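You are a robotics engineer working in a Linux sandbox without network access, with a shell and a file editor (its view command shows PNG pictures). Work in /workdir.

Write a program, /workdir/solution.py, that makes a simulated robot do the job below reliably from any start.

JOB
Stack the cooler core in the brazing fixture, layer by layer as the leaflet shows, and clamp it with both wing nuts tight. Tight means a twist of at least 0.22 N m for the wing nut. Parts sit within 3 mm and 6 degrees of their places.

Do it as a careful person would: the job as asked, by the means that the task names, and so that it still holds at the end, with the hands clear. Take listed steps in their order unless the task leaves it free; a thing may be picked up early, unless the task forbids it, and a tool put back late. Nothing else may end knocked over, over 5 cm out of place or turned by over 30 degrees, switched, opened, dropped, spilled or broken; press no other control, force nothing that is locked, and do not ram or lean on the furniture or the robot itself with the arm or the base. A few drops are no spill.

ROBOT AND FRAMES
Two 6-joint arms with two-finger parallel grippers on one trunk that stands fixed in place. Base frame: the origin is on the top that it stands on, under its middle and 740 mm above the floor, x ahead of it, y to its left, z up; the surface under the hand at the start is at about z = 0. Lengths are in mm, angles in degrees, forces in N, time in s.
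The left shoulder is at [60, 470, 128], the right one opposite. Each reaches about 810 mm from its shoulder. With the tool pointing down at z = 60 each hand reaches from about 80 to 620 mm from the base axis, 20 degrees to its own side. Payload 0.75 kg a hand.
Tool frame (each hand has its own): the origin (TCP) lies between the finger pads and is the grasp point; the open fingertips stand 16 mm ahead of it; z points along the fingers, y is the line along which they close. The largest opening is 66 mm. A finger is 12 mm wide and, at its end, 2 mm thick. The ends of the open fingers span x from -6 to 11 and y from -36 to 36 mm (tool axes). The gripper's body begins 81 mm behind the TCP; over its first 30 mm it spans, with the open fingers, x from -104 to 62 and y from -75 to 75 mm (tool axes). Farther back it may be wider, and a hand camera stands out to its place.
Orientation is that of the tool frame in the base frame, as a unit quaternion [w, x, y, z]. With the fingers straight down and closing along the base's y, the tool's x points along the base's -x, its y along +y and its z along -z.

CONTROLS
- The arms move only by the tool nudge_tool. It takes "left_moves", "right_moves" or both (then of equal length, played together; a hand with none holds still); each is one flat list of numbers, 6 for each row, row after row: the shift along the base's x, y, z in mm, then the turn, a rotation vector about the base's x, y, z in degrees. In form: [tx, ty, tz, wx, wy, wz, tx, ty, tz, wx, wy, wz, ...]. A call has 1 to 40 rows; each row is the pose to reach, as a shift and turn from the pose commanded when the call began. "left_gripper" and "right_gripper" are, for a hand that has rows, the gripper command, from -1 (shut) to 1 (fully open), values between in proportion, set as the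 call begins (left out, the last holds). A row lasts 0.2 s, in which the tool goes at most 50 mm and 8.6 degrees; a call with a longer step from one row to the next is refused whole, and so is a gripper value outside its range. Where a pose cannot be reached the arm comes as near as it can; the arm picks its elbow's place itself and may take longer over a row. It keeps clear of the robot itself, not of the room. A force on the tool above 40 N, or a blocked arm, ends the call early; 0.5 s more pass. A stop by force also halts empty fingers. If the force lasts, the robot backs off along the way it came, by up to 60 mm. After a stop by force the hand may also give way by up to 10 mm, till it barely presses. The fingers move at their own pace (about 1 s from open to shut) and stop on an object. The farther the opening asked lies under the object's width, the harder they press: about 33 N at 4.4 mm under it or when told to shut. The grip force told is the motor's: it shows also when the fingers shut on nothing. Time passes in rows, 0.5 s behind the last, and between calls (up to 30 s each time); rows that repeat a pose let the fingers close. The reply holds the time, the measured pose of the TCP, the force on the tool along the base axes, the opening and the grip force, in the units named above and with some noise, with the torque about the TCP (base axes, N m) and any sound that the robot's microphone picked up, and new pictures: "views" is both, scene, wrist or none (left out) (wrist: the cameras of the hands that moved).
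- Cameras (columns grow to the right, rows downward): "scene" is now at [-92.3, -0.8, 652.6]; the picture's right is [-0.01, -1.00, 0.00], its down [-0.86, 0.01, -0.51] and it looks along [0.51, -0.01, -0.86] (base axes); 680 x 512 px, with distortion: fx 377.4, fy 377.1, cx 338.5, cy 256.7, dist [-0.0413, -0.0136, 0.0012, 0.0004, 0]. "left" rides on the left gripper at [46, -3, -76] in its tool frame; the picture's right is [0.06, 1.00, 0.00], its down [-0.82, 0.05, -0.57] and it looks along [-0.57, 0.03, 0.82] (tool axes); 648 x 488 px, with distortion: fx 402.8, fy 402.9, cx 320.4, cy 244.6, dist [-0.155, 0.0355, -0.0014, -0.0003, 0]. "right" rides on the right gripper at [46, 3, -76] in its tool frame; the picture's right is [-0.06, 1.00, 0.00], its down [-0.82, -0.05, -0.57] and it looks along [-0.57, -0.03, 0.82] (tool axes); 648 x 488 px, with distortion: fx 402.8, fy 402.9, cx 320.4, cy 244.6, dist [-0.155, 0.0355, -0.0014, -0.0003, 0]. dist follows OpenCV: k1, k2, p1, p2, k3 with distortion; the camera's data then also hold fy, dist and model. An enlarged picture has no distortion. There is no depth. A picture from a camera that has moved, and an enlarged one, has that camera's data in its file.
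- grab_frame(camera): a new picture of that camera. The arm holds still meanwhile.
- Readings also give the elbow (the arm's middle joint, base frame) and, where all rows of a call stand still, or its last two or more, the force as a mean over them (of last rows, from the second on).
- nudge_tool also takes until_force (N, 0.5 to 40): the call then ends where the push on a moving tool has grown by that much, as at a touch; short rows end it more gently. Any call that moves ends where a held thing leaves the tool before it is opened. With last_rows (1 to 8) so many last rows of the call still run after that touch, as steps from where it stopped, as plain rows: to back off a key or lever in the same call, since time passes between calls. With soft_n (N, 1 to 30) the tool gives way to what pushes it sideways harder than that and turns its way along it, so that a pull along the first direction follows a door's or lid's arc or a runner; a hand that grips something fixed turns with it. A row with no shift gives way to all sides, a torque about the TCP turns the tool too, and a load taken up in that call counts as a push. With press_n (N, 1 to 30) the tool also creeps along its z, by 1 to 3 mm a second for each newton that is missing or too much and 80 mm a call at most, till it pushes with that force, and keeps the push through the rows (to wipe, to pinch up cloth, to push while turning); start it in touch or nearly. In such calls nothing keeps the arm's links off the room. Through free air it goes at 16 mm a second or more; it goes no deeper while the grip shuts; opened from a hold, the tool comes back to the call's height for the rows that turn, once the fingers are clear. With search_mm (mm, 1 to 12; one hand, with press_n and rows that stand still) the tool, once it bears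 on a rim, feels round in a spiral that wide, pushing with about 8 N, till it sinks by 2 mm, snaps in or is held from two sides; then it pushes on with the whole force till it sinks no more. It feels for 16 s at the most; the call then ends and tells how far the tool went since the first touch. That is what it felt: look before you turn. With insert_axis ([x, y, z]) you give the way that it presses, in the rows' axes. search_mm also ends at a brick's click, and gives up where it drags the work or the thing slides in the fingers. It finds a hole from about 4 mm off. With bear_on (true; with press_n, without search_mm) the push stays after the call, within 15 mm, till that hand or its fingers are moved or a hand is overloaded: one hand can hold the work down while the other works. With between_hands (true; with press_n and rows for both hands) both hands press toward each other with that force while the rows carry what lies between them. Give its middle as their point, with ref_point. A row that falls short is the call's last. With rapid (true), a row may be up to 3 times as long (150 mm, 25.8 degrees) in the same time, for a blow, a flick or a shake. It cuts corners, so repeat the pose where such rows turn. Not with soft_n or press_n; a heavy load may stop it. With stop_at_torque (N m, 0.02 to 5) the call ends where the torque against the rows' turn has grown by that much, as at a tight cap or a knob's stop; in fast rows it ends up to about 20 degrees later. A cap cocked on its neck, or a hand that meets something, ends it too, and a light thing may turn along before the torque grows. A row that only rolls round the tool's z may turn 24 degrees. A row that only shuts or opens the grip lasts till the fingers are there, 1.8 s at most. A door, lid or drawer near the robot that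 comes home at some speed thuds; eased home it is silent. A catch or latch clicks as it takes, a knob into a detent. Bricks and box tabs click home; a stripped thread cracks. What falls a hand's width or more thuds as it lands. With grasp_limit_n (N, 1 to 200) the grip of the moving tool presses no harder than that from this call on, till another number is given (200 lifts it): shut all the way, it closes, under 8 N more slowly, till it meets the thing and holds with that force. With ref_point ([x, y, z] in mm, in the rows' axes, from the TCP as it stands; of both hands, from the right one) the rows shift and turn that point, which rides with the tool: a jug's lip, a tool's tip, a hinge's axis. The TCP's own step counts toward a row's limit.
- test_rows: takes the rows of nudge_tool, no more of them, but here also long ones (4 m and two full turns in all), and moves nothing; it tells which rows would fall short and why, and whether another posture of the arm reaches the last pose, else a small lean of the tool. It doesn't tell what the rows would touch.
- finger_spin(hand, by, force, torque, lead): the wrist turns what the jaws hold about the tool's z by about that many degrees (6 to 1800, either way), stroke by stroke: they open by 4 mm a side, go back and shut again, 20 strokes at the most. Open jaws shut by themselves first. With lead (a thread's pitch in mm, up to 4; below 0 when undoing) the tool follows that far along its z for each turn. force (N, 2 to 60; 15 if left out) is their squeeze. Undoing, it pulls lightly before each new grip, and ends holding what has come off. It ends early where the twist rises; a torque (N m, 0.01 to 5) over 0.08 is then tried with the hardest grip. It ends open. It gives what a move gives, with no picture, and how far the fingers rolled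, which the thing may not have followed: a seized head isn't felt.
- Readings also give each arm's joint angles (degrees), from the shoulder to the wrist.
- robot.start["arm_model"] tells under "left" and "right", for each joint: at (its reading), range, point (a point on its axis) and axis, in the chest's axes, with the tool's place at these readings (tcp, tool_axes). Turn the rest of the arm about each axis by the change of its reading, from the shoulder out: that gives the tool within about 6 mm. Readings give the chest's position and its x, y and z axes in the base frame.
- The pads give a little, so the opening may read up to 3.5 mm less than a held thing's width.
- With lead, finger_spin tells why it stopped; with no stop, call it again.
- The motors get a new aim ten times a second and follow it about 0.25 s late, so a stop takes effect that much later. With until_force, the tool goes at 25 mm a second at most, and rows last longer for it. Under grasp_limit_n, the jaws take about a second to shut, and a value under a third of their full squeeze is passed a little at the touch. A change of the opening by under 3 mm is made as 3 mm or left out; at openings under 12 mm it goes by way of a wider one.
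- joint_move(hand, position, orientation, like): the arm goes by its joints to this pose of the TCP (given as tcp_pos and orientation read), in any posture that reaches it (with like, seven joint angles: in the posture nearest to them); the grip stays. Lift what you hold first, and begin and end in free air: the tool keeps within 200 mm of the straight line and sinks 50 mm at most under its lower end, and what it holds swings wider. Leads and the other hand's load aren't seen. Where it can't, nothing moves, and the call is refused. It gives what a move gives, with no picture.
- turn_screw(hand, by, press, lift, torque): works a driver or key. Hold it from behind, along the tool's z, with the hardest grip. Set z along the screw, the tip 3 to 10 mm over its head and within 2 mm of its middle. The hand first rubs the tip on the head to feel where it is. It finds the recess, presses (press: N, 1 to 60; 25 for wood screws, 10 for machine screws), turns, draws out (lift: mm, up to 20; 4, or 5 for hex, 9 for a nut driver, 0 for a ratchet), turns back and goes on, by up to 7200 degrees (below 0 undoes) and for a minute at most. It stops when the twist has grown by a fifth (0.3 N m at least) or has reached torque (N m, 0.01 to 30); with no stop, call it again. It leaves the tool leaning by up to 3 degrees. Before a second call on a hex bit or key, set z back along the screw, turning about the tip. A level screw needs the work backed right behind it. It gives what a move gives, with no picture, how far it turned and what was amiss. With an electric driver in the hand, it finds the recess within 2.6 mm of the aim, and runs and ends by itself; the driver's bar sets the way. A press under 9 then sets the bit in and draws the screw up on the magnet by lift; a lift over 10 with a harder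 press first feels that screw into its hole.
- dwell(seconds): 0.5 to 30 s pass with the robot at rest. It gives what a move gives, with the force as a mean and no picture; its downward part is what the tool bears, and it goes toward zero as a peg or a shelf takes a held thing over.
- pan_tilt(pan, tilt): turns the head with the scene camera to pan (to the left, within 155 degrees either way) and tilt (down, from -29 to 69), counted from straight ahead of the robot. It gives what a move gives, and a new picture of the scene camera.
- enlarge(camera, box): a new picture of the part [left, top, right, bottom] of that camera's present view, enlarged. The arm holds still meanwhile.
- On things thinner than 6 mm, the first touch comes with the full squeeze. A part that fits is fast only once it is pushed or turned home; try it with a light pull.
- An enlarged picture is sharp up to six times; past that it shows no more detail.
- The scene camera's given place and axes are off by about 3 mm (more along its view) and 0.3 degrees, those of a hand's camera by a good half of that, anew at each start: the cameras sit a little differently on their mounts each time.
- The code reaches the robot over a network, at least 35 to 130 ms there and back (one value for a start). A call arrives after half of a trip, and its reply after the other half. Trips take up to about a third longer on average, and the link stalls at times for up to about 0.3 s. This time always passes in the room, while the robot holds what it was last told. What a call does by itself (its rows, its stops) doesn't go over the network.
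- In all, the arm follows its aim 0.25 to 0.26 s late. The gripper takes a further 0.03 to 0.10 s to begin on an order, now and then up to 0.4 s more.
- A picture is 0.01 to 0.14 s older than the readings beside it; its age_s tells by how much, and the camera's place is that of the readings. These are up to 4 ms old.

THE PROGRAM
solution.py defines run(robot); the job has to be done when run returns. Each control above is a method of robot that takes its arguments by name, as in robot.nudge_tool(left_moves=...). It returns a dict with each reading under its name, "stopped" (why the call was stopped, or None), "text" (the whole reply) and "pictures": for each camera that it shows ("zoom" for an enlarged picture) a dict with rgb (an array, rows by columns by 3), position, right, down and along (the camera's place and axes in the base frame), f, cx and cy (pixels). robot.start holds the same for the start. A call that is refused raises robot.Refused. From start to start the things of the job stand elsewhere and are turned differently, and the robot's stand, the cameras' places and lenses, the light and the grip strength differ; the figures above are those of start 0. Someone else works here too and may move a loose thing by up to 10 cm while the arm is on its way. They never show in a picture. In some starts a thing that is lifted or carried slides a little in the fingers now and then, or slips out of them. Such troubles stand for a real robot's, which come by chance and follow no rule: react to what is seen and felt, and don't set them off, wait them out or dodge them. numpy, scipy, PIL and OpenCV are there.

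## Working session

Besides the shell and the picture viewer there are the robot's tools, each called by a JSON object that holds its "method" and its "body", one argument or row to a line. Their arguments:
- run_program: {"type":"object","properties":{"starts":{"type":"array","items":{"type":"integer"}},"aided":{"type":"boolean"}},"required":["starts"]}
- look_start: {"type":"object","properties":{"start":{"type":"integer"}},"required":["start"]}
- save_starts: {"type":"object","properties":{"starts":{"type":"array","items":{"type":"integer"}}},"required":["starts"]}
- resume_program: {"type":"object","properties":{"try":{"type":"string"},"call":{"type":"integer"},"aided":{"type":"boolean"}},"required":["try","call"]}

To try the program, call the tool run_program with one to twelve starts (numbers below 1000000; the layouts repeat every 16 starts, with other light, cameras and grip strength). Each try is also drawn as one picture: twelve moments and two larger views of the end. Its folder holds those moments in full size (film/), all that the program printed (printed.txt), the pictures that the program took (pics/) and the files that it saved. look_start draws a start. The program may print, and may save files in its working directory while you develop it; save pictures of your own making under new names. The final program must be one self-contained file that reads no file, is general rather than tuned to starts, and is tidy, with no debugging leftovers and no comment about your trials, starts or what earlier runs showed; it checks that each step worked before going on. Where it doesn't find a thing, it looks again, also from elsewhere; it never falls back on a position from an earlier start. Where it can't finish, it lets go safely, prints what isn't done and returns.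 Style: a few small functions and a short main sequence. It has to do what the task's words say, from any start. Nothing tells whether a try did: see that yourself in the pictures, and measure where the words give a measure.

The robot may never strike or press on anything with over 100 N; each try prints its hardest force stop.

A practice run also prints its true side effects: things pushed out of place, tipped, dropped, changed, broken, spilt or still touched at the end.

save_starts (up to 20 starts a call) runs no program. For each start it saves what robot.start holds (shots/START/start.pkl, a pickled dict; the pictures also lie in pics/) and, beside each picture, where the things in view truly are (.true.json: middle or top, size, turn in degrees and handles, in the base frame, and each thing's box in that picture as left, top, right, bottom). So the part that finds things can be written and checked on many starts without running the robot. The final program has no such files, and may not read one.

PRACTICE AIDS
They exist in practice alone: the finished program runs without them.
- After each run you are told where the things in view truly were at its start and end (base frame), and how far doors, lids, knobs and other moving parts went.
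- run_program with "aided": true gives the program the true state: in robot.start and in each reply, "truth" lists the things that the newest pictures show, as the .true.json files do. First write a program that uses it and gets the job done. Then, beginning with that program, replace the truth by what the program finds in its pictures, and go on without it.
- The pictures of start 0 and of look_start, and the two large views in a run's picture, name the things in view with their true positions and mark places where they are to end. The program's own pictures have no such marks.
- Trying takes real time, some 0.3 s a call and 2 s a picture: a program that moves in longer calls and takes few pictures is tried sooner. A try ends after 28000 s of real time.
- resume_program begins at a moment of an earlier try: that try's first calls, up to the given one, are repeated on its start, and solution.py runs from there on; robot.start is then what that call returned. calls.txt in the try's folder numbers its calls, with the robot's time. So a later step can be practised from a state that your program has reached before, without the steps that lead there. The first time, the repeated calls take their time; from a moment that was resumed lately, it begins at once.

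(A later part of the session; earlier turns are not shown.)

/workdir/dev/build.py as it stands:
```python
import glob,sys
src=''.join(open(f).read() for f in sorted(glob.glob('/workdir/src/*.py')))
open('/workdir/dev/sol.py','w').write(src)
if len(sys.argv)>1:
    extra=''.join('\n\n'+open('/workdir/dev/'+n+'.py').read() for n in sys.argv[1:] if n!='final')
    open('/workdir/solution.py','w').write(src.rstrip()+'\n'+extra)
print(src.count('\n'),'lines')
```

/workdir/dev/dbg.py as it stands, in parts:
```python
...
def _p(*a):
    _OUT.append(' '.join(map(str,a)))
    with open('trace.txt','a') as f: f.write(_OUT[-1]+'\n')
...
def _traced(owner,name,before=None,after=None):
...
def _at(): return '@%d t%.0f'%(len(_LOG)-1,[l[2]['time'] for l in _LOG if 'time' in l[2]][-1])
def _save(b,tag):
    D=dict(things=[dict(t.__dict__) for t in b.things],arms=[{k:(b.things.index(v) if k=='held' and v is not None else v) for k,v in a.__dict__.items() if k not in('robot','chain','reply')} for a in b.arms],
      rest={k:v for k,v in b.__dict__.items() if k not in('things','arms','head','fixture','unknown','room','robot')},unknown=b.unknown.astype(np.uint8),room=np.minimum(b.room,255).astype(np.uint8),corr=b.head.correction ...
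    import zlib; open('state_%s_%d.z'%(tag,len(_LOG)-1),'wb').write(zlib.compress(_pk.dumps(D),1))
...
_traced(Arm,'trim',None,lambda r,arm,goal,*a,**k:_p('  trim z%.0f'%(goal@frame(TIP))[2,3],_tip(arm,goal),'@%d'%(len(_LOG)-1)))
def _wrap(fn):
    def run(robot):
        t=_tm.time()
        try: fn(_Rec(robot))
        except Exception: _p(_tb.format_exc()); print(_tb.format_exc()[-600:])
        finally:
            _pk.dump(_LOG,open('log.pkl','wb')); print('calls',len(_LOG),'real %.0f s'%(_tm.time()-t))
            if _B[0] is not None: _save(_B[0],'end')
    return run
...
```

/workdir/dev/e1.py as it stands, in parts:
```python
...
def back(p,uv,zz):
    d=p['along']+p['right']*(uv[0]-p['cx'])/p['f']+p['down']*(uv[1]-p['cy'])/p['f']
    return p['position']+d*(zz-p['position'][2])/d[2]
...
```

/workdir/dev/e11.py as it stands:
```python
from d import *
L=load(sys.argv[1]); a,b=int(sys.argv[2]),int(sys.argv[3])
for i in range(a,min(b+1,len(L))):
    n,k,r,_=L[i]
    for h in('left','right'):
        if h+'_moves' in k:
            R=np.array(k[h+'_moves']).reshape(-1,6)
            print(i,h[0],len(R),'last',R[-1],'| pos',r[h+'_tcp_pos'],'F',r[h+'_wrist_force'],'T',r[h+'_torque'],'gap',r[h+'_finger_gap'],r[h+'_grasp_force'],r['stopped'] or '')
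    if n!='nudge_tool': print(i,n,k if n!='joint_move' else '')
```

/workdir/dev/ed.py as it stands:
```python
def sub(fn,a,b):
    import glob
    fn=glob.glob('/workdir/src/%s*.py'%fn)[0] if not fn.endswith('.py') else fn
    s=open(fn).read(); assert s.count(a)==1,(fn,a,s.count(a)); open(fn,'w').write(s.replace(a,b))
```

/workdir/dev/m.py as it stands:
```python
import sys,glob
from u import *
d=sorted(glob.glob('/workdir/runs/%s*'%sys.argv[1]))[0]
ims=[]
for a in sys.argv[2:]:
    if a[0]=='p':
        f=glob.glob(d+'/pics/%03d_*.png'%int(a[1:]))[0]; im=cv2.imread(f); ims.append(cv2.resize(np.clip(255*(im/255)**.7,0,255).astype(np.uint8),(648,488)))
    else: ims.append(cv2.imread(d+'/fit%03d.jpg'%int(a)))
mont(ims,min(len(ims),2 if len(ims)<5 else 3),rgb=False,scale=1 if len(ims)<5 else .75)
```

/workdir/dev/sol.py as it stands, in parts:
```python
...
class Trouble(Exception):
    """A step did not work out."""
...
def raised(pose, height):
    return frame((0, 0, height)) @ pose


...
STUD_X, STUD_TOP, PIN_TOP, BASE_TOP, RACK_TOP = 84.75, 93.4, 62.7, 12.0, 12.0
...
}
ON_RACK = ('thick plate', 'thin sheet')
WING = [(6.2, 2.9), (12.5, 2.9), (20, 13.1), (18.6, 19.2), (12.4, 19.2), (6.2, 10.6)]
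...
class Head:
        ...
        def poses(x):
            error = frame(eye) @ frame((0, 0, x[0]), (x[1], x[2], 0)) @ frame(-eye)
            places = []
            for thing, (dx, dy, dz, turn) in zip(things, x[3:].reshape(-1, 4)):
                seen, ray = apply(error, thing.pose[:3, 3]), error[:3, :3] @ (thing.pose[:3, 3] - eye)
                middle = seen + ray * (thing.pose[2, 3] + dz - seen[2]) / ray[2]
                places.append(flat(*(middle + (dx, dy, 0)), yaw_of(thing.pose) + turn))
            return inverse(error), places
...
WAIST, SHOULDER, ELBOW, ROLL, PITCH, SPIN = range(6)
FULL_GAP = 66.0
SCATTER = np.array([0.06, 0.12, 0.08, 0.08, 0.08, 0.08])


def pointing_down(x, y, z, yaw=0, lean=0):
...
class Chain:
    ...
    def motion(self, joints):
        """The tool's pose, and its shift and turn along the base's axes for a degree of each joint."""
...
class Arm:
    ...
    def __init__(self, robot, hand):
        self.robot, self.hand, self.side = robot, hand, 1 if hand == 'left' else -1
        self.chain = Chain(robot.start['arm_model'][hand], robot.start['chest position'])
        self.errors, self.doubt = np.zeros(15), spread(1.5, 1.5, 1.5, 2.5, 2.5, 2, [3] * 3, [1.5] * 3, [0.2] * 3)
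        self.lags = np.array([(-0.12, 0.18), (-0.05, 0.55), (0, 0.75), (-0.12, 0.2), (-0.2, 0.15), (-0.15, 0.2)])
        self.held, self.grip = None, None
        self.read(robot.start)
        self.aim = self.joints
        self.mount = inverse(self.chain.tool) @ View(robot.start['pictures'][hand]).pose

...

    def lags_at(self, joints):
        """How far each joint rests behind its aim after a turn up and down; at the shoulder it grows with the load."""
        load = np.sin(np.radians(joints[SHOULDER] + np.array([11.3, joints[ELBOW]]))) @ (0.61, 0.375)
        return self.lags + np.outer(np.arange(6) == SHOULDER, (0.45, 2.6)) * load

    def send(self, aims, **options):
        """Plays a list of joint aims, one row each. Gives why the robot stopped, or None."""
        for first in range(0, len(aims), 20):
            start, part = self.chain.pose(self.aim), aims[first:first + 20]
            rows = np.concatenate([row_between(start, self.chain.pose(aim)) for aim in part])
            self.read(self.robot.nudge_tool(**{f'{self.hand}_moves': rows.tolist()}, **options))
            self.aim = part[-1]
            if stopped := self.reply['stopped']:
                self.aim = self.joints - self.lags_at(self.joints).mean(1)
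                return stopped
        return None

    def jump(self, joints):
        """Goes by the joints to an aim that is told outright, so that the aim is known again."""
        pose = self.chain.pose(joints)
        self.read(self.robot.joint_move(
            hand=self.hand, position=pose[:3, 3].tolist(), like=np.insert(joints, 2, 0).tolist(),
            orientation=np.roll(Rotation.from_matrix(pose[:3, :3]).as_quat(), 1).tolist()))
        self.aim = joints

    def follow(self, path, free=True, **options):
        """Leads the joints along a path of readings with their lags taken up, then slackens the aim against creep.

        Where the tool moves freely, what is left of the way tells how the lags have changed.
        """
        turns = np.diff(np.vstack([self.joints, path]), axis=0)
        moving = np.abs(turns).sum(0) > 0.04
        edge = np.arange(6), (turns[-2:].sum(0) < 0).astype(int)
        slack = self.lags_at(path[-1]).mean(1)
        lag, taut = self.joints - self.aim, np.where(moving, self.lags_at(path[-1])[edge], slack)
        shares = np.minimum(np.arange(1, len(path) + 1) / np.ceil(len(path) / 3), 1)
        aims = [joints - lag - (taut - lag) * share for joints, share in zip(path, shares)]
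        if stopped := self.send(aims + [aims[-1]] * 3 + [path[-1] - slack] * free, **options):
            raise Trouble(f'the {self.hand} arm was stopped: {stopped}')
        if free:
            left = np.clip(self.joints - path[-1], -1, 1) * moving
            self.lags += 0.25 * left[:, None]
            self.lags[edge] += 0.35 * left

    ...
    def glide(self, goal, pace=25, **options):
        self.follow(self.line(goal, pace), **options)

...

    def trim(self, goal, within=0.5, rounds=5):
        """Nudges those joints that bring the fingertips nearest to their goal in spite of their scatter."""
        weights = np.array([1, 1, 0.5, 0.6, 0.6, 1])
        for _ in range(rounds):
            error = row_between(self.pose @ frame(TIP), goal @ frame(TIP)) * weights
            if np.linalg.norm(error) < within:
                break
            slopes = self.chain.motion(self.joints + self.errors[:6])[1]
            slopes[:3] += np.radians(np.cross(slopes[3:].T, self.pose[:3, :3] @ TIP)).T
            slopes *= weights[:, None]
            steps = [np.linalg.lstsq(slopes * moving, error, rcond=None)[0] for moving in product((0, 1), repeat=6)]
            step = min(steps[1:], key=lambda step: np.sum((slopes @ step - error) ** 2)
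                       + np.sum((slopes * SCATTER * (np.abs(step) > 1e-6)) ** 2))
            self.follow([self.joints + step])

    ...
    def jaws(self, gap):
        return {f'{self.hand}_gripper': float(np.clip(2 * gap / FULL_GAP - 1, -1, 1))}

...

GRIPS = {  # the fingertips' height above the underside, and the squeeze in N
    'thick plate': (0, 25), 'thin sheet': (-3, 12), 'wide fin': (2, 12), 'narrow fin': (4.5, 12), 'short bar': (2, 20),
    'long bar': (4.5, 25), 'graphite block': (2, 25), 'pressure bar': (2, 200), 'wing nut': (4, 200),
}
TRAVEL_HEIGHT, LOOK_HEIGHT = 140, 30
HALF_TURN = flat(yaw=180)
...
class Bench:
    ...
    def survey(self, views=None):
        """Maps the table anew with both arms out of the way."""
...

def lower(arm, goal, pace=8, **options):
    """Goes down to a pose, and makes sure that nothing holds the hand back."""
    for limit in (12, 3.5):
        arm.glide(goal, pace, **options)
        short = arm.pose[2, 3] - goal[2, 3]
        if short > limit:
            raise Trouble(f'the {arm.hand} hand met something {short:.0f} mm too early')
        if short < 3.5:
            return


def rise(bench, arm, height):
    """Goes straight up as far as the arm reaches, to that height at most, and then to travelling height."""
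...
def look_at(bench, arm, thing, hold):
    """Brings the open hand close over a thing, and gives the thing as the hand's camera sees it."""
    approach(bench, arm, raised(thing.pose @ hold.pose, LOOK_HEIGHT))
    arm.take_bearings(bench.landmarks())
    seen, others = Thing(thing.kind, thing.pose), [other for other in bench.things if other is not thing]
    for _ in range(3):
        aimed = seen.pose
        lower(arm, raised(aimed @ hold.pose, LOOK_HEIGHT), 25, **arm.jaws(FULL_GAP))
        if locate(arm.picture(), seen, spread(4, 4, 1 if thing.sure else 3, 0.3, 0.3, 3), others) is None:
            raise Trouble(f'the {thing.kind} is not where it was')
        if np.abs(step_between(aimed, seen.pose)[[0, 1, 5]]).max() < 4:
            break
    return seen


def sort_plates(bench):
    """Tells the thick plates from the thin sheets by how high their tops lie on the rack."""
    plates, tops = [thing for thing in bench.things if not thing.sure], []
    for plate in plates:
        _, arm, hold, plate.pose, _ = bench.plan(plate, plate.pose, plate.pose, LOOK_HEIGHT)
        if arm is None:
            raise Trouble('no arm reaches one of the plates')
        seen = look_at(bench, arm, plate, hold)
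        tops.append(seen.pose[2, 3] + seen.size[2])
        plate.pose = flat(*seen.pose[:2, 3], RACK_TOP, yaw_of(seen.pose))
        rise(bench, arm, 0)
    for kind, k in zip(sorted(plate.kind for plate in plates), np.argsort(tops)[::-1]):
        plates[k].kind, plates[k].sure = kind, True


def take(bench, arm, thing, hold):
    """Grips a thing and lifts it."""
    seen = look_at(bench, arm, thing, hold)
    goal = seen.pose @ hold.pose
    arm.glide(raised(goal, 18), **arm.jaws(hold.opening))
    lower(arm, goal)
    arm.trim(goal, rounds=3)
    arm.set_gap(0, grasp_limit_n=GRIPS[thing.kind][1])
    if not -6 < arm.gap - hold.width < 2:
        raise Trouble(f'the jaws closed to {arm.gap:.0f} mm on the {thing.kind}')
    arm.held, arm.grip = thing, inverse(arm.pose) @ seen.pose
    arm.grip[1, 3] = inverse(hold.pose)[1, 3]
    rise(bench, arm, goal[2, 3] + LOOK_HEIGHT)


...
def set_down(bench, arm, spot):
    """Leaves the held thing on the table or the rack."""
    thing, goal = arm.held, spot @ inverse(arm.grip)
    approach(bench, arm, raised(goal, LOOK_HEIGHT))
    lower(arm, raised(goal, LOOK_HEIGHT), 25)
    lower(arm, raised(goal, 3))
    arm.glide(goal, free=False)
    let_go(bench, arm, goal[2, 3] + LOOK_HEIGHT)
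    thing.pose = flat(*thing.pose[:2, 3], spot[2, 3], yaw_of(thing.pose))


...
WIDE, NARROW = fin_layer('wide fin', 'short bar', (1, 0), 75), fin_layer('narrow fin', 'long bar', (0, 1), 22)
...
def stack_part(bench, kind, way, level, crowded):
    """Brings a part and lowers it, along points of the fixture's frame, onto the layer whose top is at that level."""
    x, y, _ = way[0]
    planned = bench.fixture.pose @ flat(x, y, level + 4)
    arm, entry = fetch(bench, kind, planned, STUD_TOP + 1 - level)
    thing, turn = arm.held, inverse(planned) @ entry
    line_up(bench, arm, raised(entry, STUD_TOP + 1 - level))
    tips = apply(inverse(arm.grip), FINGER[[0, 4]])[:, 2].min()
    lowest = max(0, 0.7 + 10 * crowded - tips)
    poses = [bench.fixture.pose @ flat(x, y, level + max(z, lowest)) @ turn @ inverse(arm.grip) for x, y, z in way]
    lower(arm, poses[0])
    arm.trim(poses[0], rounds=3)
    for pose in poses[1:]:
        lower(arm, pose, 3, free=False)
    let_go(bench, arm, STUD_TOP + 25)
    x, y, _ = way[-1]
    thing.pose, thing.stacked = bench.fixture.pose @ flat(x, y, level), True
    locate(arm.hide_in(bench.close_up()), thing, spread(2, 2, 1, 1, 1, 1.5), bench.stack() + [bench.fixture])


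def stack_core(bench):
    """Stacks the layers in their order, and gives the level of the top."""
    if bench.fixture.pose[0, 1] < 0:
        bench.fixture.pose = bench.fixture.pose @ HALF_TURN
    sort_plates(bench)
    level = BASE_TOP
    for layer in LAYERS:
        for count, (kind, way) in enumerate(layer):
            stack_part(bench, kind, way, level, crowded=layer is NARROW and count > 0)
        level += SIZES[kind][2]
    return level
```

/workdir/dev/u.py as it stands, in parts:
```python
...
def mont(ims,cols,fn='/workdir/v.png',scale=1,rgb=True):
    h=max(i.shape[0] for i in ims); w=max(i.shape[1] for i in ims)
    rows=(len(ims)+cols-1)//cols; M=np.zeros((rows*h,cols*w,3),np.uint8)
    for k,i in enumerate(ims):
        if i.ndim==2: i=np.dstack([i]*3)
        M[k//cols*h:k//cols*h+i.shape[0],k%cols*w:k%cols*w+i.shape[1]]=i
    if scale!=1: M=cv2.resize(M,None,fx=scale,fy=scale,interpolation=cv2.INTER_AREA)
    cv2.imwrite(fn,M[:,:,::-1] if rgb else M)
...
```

```bash
cd /workdir/dev; cat > p1.py <<'E'
from ed import sub
sub('50','''SCATTER = np.array([0.06, 0.12, 0.08, 0.08, 0.08, 0.08])
''','''SCATTER = np.array([0.06, 0.12, 0.08, 0.08, 0.08, 0.08])
STIFFNESS = np.array([150, 150, 150, 20, 20, 20])  # N m a radian
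''')
sub('50','''    def lags_at(self, joints):
        """How far each joint rests behind its aim after a turn up and down; at the shoulder it grows with the load."""
        load = np.sin(np.radians(joints[SHOULDER] + np.array([11.3, joints[ELBOW]]))) @ (0.61, 0.375)
        return self.lags + np.outer(np.arange(6) == SHOULDER, (0.45, 2.6)) * load
''','''    def sag(self, joints):
        """How far each joint yields to a weight of 1 N on the tool."""
        return -np.degrees(np.degrees(self.chain.motion(joints)[1][2]) / 1000 / STIFFNESS)

    def lags_at(self, joints):
        """How far each joint rests behind its aim after a turn up and down; both grow with the load."""
        own = np.sin(np.radians(joints[SHOULDER] + np.array([11.3, joints[ELBOW]]))) @ (0.61, 0.375)
        carried = self.sag(joints) * (GRIPS[self.held.kind][2] if self.held else 0)
        return self.lags + np.outer(np.arange(6) == SHOULDER, (0.45, 2.6)) * own + carried[:, None]
''')
sub('50','''                self.aim = self.joints - self.lags_at(self.joints).mean(1)
''','''                self.aim, self.halted = self.joints, True
''')
sub('50','''        self.aim = joints

    def follow(self, path, free=True, **options):
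        """Leads the joints along a path of readings with their lags taken up, then slackens the aim against creep.

        Where the tool moves freely, what is left of the way tells how the lags have changed.
        """''','''        self.aim, self.halted = joints, False

    def follow(self, path, push=None, **options):
        """Leads the joints along a path of readings with their lags taken up, then slackens the aim against creep.

        Where the tool may touch something, push is how hard it bears down, in N. Elsewhere, what is
        left of the way tells how the lags have changed.
        """''')
sub('50','''        shares = np.minimum(np.arange(1, len(path) + 1) / np.ceil(len(path) / 3), 1)
        aims = [joints - lag - (taut - lag) * share for joints, share in zip(path, shares)]
        if stopped := self.send(aims + [aims[-1]] * 3 + [path[-1] - slack] * free, **options):
            raise Trouble(f'the {self.hand} arm was stopped: {stopped}')
        if free:
''','''        taut -= self.sag(path[-1]) * (push or 0)
        shares = np.minimum(np.arange(1, len(path) + 1) / np.ceil(len(path) / 3), 1)
        aims = [joints - lag - (taut - lag) * share for joints, share in zip(path, shares)]
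        if stopped := self.send(aims + [aims[-1]] * 3 + [path[-1] - slack], **options):
            raise Trouble(f'the {self.hand} arm was stopped: {stopped}')
        if push is None and not self.halted:
''')
sub('50','''        self.held, self.grip = None, None
''','''        self.held, self.grip, self.halted = None, None, False
''')
sub('50','''    def trim(self, goal, within=0.5, rounds=5):''','''    def trim(self, goal, within=0.6, rounds=4, **options):''')
sub('50','''            self.follow([self.joints + step])''','''            self.follow([self.joints + step], **options)''')
sub('50','''        weights = np.array([1, 1, 0.5, 0.6, 0.6, 1])''','''        weights = np.array([1, 1, 0.25, 0.5, 0.5, 1])''')
sub('60','''GRIPS = {  # the fingertips' height above the underside, and the squeeze in N
    'thick plate': (0, 25), 'thin sheet': (-3, 12), 'wide fin': (2, 12), 'narrow fin': (4.5, 12), 'short bar': (2, 20),
    'long bar': (4.5, 25), 'graphite block': (2, 25), 'pressure bar': (2, 200), 'wing nut': (4, 200),
}
''','')
sub('20','''ON_RACK = ''','''GRIPS = {  # the fingertips' height above the underside, and the squeeze and the weight in N
    'thick plate': (-2, 200, 1.15), 'thin sheet': (-3, 12, 0.35), 'wide fin': (1.5, 12, 0.3),
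    'narrow fin': (4.5, 12, 0.2), 'short bar': (1.5, 25, 0.15), 'long bar': (4.5, 200, 0.4),
    'graphite block': (1.5, 25, 1.5), 'pressure bar': (1.5, 200, 4.3), 'wing nut': (4, 200, 0.2),
}
ON_RACK = ''')
sub('70','''def lower(arm, goal, pace=8, **options):
    """Goes down to a pose, and makes sure that nothing holds the hand back."""
    for limit in (12, 3.5):
        arm.glide(goal, pace, **options)
        short = arm.pose[2, 3] - goal[2, 3]
        if short > limit:
            raise Trouble(f'the {arm.hand} hand met something {short:.0f} mm too early')
        if short < 3.5:
            return
''','''def lower(arm, goal, pace=8, within=2, **options):
    """Goes down to a pose, bearing down a little harder whenever it falls short."""
    push = 0
    for _ in range(4):
        arm.glide(goal, pace, push=push, **options)
        short = arm.pose[2, 3] - goal[2, 3]
        if short < within:
            return
        push += short / -(arm.chain.motion(arm.joints)[1][2] @ arm.sag(arm.joints))
        if push > 8:
            break
    raise Trouble(f'the {arm.hand} hand met something {short:.0f} mm too early')
''')
sub('70','''        lower(arm, raised(aimed @ hold.pose, LOOK_HEIGHT), 25, **arm.jaws(FULL_GAP))''','''        lower(arm, raised(aimed @ hold.pose, LOOK_HEIGHT), 25, 6, **arm.jaws(FULL_GAP))''')
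sub('70','''    lower(arm, goal)
    arm.trim(goal, rounds=3)
''','''    lower(arm, goal)
    arm.trim(goal, 1, 3, push=0)
''')
sub('70','''    lower(arm, raised(goal, LOOK_HEIGHT), 25)
    lower(arm, raised(goal, 3))
    arm.glide(goal, free=False)
''','''    lower(arm, raised(goal, LOOK_HEIGHT), 25, 6)
    lower(arm, goal)
''')
sub('70','''    lower(arm, poses[0])
    arm.trim(poses[0], rounds=3)
    for pose in poses[1:]:
        lower(arm, pose, 3, free=False)
''','''    lower(arm, poses[0])
    if 'bar' in kind or 'fin' in kind:
        arm.trim(poses[0], 1, 2, push=0)
    for pose in poses[1:]:
        lower(arm, pose, 3)
''')
sub('70','''def stack_core(bench):''','''def recover(bench):
    """Lays down what a hand still holds, draws both hands back, and maps the table anew."""
    for arm in bench.arms:
        if arm.held and arm.gap < 3:
            arm.held = None
        if arm.pose[2, 3] < TRAVEL_HEIGHT - 10:
            rise(bench, arm, STUD_TOP + 25)
        if arm.halted:
            arm.jump(arm.joints - arm.lags_at(arm.joints).mean(1))
        if arm.held:
            set_down(bench, arm, arm.held.home)
    bench.survey()


def persist(bench, step, *details):
    """Tries a step till it works, with a new look at the table after each failure."""
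    for left in range(3, -1, -1):
        try:
            return step(bench, *details)
        except Trouble as trouble:
            if not left:
                raise
            print(f'Trying again: {trouble}.')
            recover(bench)


def stack_core(bench):''')
sub('70','''    sort_plates(bench)
    level''','''    persist(bench, sort_plates)
    level''')
sub('70','''            stack_part(bench, kind, way, level, crowded=layer is NARROW and count > 0)''','''            persist(bench, stack_part, kind, way, level, layer is NARROW and count > 0)''')
sub('dbg.py','''def _wrap(fn):''','''def _tr(b): _p('TROUBLE',_at(),_sys.exc_info()[1]); _save(b,'trouble')
_traced(None,'recover',_tr)
def _wrap(fn):''')
E
python3 p1.py; python3 build.py dbg x3
```

```text
1301 lines
```

{"method": "run_program", "body": {
  "starts": [0,7]
}}

```text
start 0: the program ran to its end; ended at 376 s after 135 calls; force stops 0; side effects: none; picture: runs/016_start0/film.png
truly, at the start (base frame, mm): thick side plate middle [502.0, -165.0, 15.0], turned -90.0 degrees; short bar middle [570.0, -140.0, 5.0], turned 46.0 degrees; short bar middle [128.0, -176.0, 5.0], turned -37.0 degrees; wide fin middle [321.0, 310.0, 5.0], turned -93.0 degrees; thin parting sheet middle [417.0, -165.0, 13.0], turned -90.0 degrees; long bar middle [513.0, 241.0, 5.0], turned -87.0 degrees; long bar middle [474.0, 468.0, 5.0], turned 2.0 degrees; narrow fin middle [423.0, 344.0, 5.0], turned -109.0 degrees; thin parting sheet middle [332.0, -165.0, 13.0], turned -90.0 degrees; short bar middle [260.0, 240.0, 5.0], turned 16.0 degrees; short bar middle [414.0, 182.0, 5.0], turned -53.0 degrees; wide fin middle [119.0, 282.0, 5.0], turned -96.0 degrees; thick side plate middle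 [247.0, -165.0, 15.0], turned -90.0 degrees; graphite block middle [404.0, 48.0, 5.0], turned -90.0 degrees; pressure bar middle [499.0, 44.0, 5.0], turned -80.0 degrees; wing nut middle [387.0, -440.0, 10.0], turned 47.0 degrees
truly, at the end (base frame, mm): thick side plate middle [502.0, -165.0, 15.0], turned -90.0 degrees; short bar middle [570.0, -140.0, 5.0], turned 46.0 degrees; short bar middle [128.0, -176.0, 5.0], turned -37.0 degrees; wide fin middle [321.0, 310.0, 5.0], turned -93.0 degrees; thin parting sheet middle [417.0, -165.0, 13.0], turned -90.0 degrees; long bar middle [513.0, 241.0, 5.0], turned -87.0 degrees; long bar middle [474.0, 468.0, 5.0], turned 2.0 degrees; narrow fin middle [423.0, 344.0, 5.0], turned -109.0 degrees; thin parting sheet middle [332.0, -165.0, 13.0], turned -90.0 degrees; short bar middle [260.0, 240.0, 5.0], turned 16.0 degrees; short bar middle [414.0, 182.0, 5.0], turned -53.0 degrees; wide fin middle [119.0, 282.0, 5.0], turned -96.0 degrees; thick side plate middle [255.0, -168.0, 15.0], turned -84.0 degrees; graphite block middle [404.0, 48.0, 5.0], turned -90.0 degrees; pressure bar middle [499.0, 44.0, 5.0], turned -80.0 degrees; wing nut middle [387.0, -440.0, 10.0], turned 47.0 degrees
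Trying again: the right hand met something 13 mm too early.
Trying again: the right hand met something 12 mm too early.
Trying again: the right hand met something 11 mm too early.
ench, kind, planned, STUD_TOP + 1 - level)
                 ~~~~~^^^^^^^^^^^^^^^^^^^^^^^^^^^^^^^^^^^^^^^^^^^^
  File "solution.py", line 1203, in fetch
    take(bench, arm, thing, hold)
    ~~~~^^^^^^^^^^^^^^^^^^^^^^^^^
  File "solution.py", line 1346, in g
    r=fn(*a,**k)
  File "solution.py", line 1132, in take
    lower(arm, goal)
    ~~~~~^^^^^^^^^^^
  File "solution.py", line 1346, in g
    r=fn(*a,**k)
  File "solution.py", line 1085, in lower
    raise Trouble(f'the {arm.hand} hand met something {short:.0f} mm too early')
<run_path>.Trouble: the right hand met something 5 mm too early

calls 136 real 399 s

start 7: the program ran to its end; ended at 1241 s after 586 calls; force stops 0; side effects: none; picture: runs/016_start7/film.png
truly, at the start (base frame, mm): thick side plate middle [436.0, -130.0, 15.0], turned -83.0 degrees; short bar middle [284.0, -291.0, 5.0], turned 142.0 degrees; short bar middle [323.0, -364.0, 5.0], turned -121.0 degrees; wide fin middle [322.0, 294.0, 5.0], turned -98.0 degrees; thin parting sheet middle [352.0, -139.0, 13.0], turned -83.0 degrees; long bar middle [529.0, 326.0, 5.0], turned 120.0 degrees; long bar middle [446.0, 318.0, 5.0], turned 92.0 degrees; narrow fin middle [400.0, 296.0, 5.0], turned -88.0 degrees; thin parting sheet middle [268.0, -149.0, 13.0], turned -83.0 degrees; short bar middle [429.0, -2.0, 5.0], turned 88.0 degrees; short bar middle [547.0, 211.0, 5.0], turned 2.0 degrees; wide fin middle [160.0, 264.0, 5.0], turned -3.0 degrees; thick side plate middle [183.0, -159.0, 15.0], turned -83.0 degrees; graphite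 block middle [377.0, 108.0, 5.0], turned -103.0 degrees; pressure bar middle [487.0, 91.0, 5.0], turned -89.0 degrees; wing nut middle [559.0, -355.0, 10.0], turned 47.0 degrees
truly, at the end (base frame, mm): thick side plate middle [261.0, 70.0, 14.0], turned 90.0 degrees; short bar middle [260.0, 146.0, 45.0], turned -90.0 degrees; short bar middle [261.0, -6.0, 45.0], turned 90.0 degrees; wide fin middle [260.0, 69.0, 44.0], turned 90.0 degrees; thin parting sheet middle [261.0, 70.0, 39.0], turned 90.0 degrees; long bar middle [237.0, 71.0, 33.0], turned -90.0 degrees; thin parting sheet middle [260.0, 69.0, 28.0], turned 90.0 degrees; short bar middle [260.0, 146.0, 22.0], turned 90.0 degrees; short bar middle [261.0, -5.0, 22.0], turned 90.0 degrees; wide fin middle [260.0, 69.0, 22.0], turned 90.0 degrees; thick side plate middle [260.0, 69.0, 52.0], turned 90.0 degrees; graphite block middle [260.0, 71.0, 59.0], turned 90.0 degrees; pressure bar middle [260.0, 70.0, 69.0], turned 90.0 degrees; wing nut middle [559.0, -355.0, 10.0], turned 47.0 degrees; wing nut middle [559.0, -306.0, 10.0], turned -170.0 degrees; short threaded boss middle [245.0, 540.0, 12.0], turned 0.0 degrees
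Trying again: the thick plate does not show between the fingers.
calls 587 real 934 s
```

```bash
cd /workdir; sed -n '/^== thick/,/^Traceback/p' runs/016_start0/trace.txt | cut -c1-150 | head -50; cd dev; python3 m.py 016_start0 24 25 26 27
```

```text
== thick plate @71 t154
 take right thick plate [ 247.  -163.1   12. ] yaw 90 hold [-10.    0.    0.2] lean 25 @71 t154
  fit 23 @73 take_bearings q 0.93/402 s 0.83 x [ 0.2 -0.1  0.1  0.   0.1 -0. ]
  lower z42 [-0.1 -1.4 -0.5 -0.2  0.2  0. ] @74
  fit 24 @75 look_at/hand thick plate q 1.00/145 s 0.99 x [ 0.2 -0.1 -1.1  0.  -0.  -0. ]
  top 15.9
TROUBLE @77 t194 the right hand met something 13 mm too early
survey @88 t207 missing []
== thick plate @88 t207
 take right thick plate [ 247.  -163.1   12. ] yaw 90 hold [-10.    0.    0.2] lean 25 @88 t207
  fit 25 @91 take_bearings q 0.85/406 s 0.79 x [ 0.2 -0.  -0.2  0.   0.   0. ]
  lower z42 [-0.9 -0.  -1.1 -0.1  0.3  0.1] @92
  fit 26 @93 look_at/hand thick plate q 1.00/145 s 0.99 x [-0.  -0.  -1.2  0.  -0.  -0. ]
  top 15.8
TROUBLE @95 t252 the right hand met something 12 mm too early
survey @106 t264 missing []
== thick plate @106 t264
 take right thick plate [ 247.  -163.1   12. ] yaw 90 hold [-10.    0.    0.2] lean 25 @106 t264
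  fit 27 @109 take_bearings q 0.83/404 s 0.72 x [ 0.1 -0.1  0.   0.   0.  -0. ]
  lower z42 [-0.3 -0.2 -0.4 -0.1  0.   0.2] @110
  fit 28 @111 look_at/hand thick plate q 1.00/145 s 0.99 x [ 0.1 -0.  -1.4  0.  -0.  -0. ]
  top 15.6
TROUBLE @113 t309 the right hand met something 11 mm too early
survey @124 t322 missing []
== thick plate @124 t322
 take right thick plate [ 247.  -163.1   12. ] yaw 90 hold [-10.    0.    0.2] lean 25 @124 t322
  fit 29 @127 take_bearings q 0.82/406 s 0.82 x [ 0.1 -0.  -0.2  0.   0.   0. ]
  lower z42 [-0.4 -0.4 -0.1 -0.1  0.3  0.2] @128
  fit 30 @129 look_at/hand thick plate q 1.00/144 s 0.99 x [ 0.  -0.  -1.4  0.  -0.  -0. ]
  top 15.6
Traceback (most recent call last):
```

View /workdir/runs/016_start7/film.png

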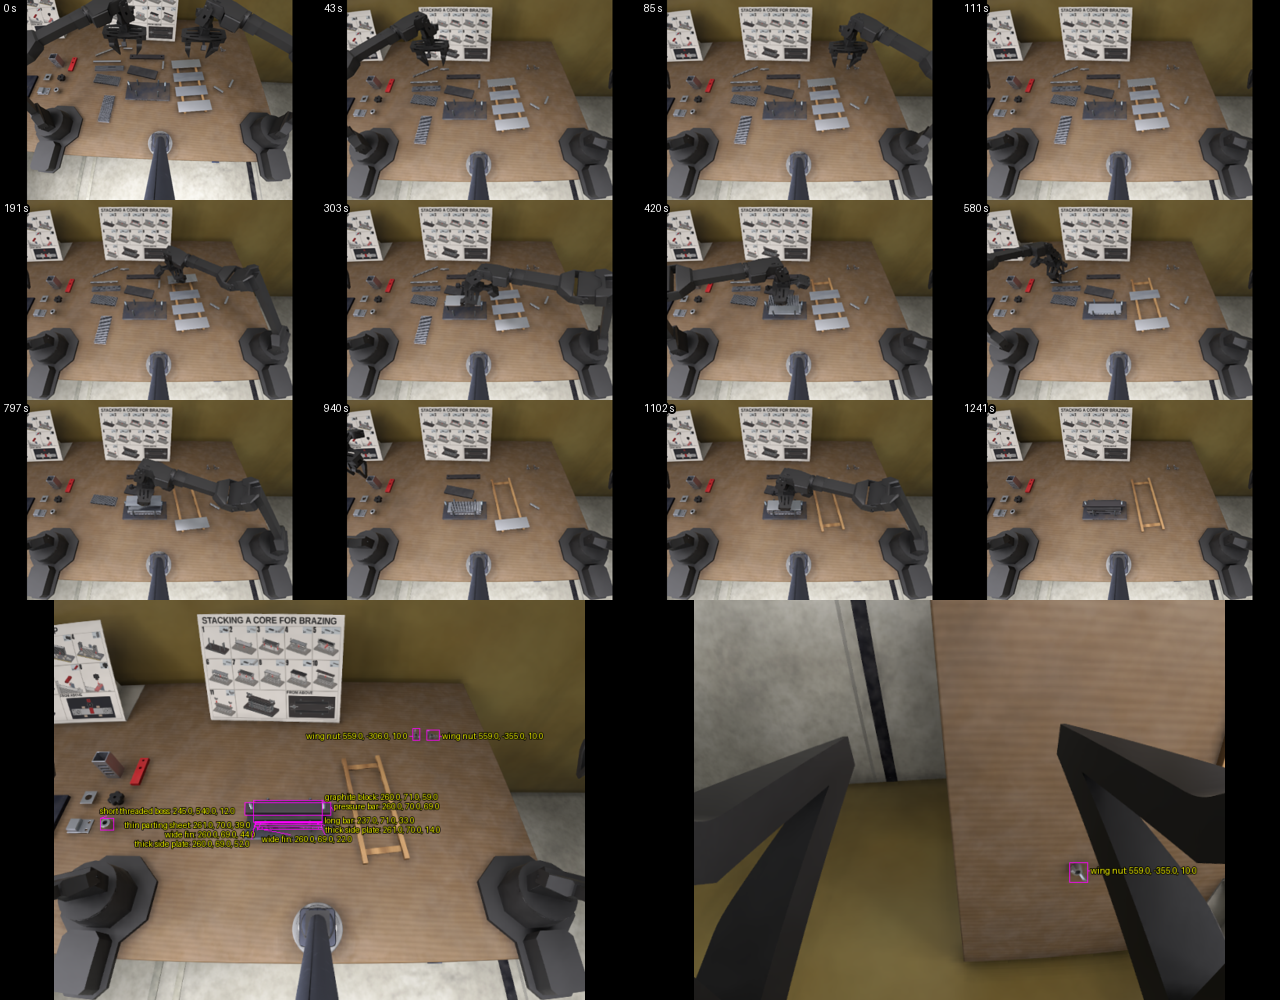

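```bash
cd /workdir/dev; ls ../runs/016_start0/film; python3 e11.py 016_start0 74 79; python3 e11.py 016_start0 130 135; python3 - <<'E'
from u import *
d='/workdir/runs/016_start0/'
fs=sorted(glob.glob(d+'film/*'))
ims=[cv2.imread(f) for f in (fs[6],fs[-1])]+[cv2.imread(d+'fit024.jpg')]
mont(ims,2,rgb=False)
E
```

```text
00_0s.png
01_17s.png
02_38s.png
03_55s.png
04_79s.png
05_94s.png
06_114s.png
07_131s.png
08_187s.png
09_257s.png
10_319s.png
11_376s.png
74 r 10 last [  1.16   2.25 -85.45  -0.13  -0.26  -0.5 ] | pos [245.1, -166.4, 54.1] F [-0.2, 1.6, -0.4] T [-0.09, 0.04, -0.05] gap 66.0 0.0 
75 grab_frame {'camera': 'right'}
76 r 5 last [  0.32   0.48 -13.08   0.03  -0.02  -0.09] | pos [245.9, -165.1, 41.6] F [-0.3, 0.0, 3.5] T [0.73, -0.08, 0.1] gap 66.0 0.2 
77 r 8 last [  0.01   0.5  -17.98   0.02  -0.07  -0.13] | pos [248.1, -161.6, 36.2] F [-3.0, -10.3, 13.1] T [2.57, -0.41, 0.39] gap 66.0 0.0 
78 r 13 last [ 1.48  1.15 94.84  1.8  -0.27  0.8 ] | pos [248.1, -160.7, 119.1] F [0.2, -0.3, -0.7] T [0.06, -0.07, 0.03] gap 66.0 0.1 
79 r 6 last [-0.46  0.29 21.28  0.05 -0.17  0.19] | pos [247.6, -160.9, 139.5] F [1.8, 3.4, 1.3] T [-0.14, 0.0, -0.02] gap 66.0 0.1 
130 r 5 last [  0.22   0.35 -13.34   0.02  -0.02  -0.1 ] | pos [243.7, -166.2, 42.6] F [0.4, -1.2, -0.9] T [-0.09, -0.04, -0.01] gap 66.0 0.1 
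131 r 8 last [  0.97   0.97 -18.58   0.01  -0.1   -0.16] | pos [247.4, -162.2, 33.1] F [-2.1, -8.0, 12.1] T [2.24, -0.24, 0.33] gap 66.0 0.1 
132 r 7 last [-0. -0. -0. -0. -0. -0.] | pos [247.1, -162.8, 28.2] F [-1.7, -4.7, 1.2] T [0.17, -0.05, 0.0] gap 66.0 0.0 
133 r 20 last [   0.84 -345.4   225.03   18.6   -16.59  -82.44] | pos [250.3, -506.9, 252.8] F [4.8, -0.3, 2.6] T [-0.08, -0.15, 0.03] gap 66.0 0.0 
134 r 8 last [-17.62 -11.14   6.95   0.2   -1.34  -5.45] | pos [231.2, -517.5, 260.7] F [0.3, 0.1, 0.9] T [-0.06, -0.03, 0.01] gap 66.0 0.0 
135 joint_move 
```

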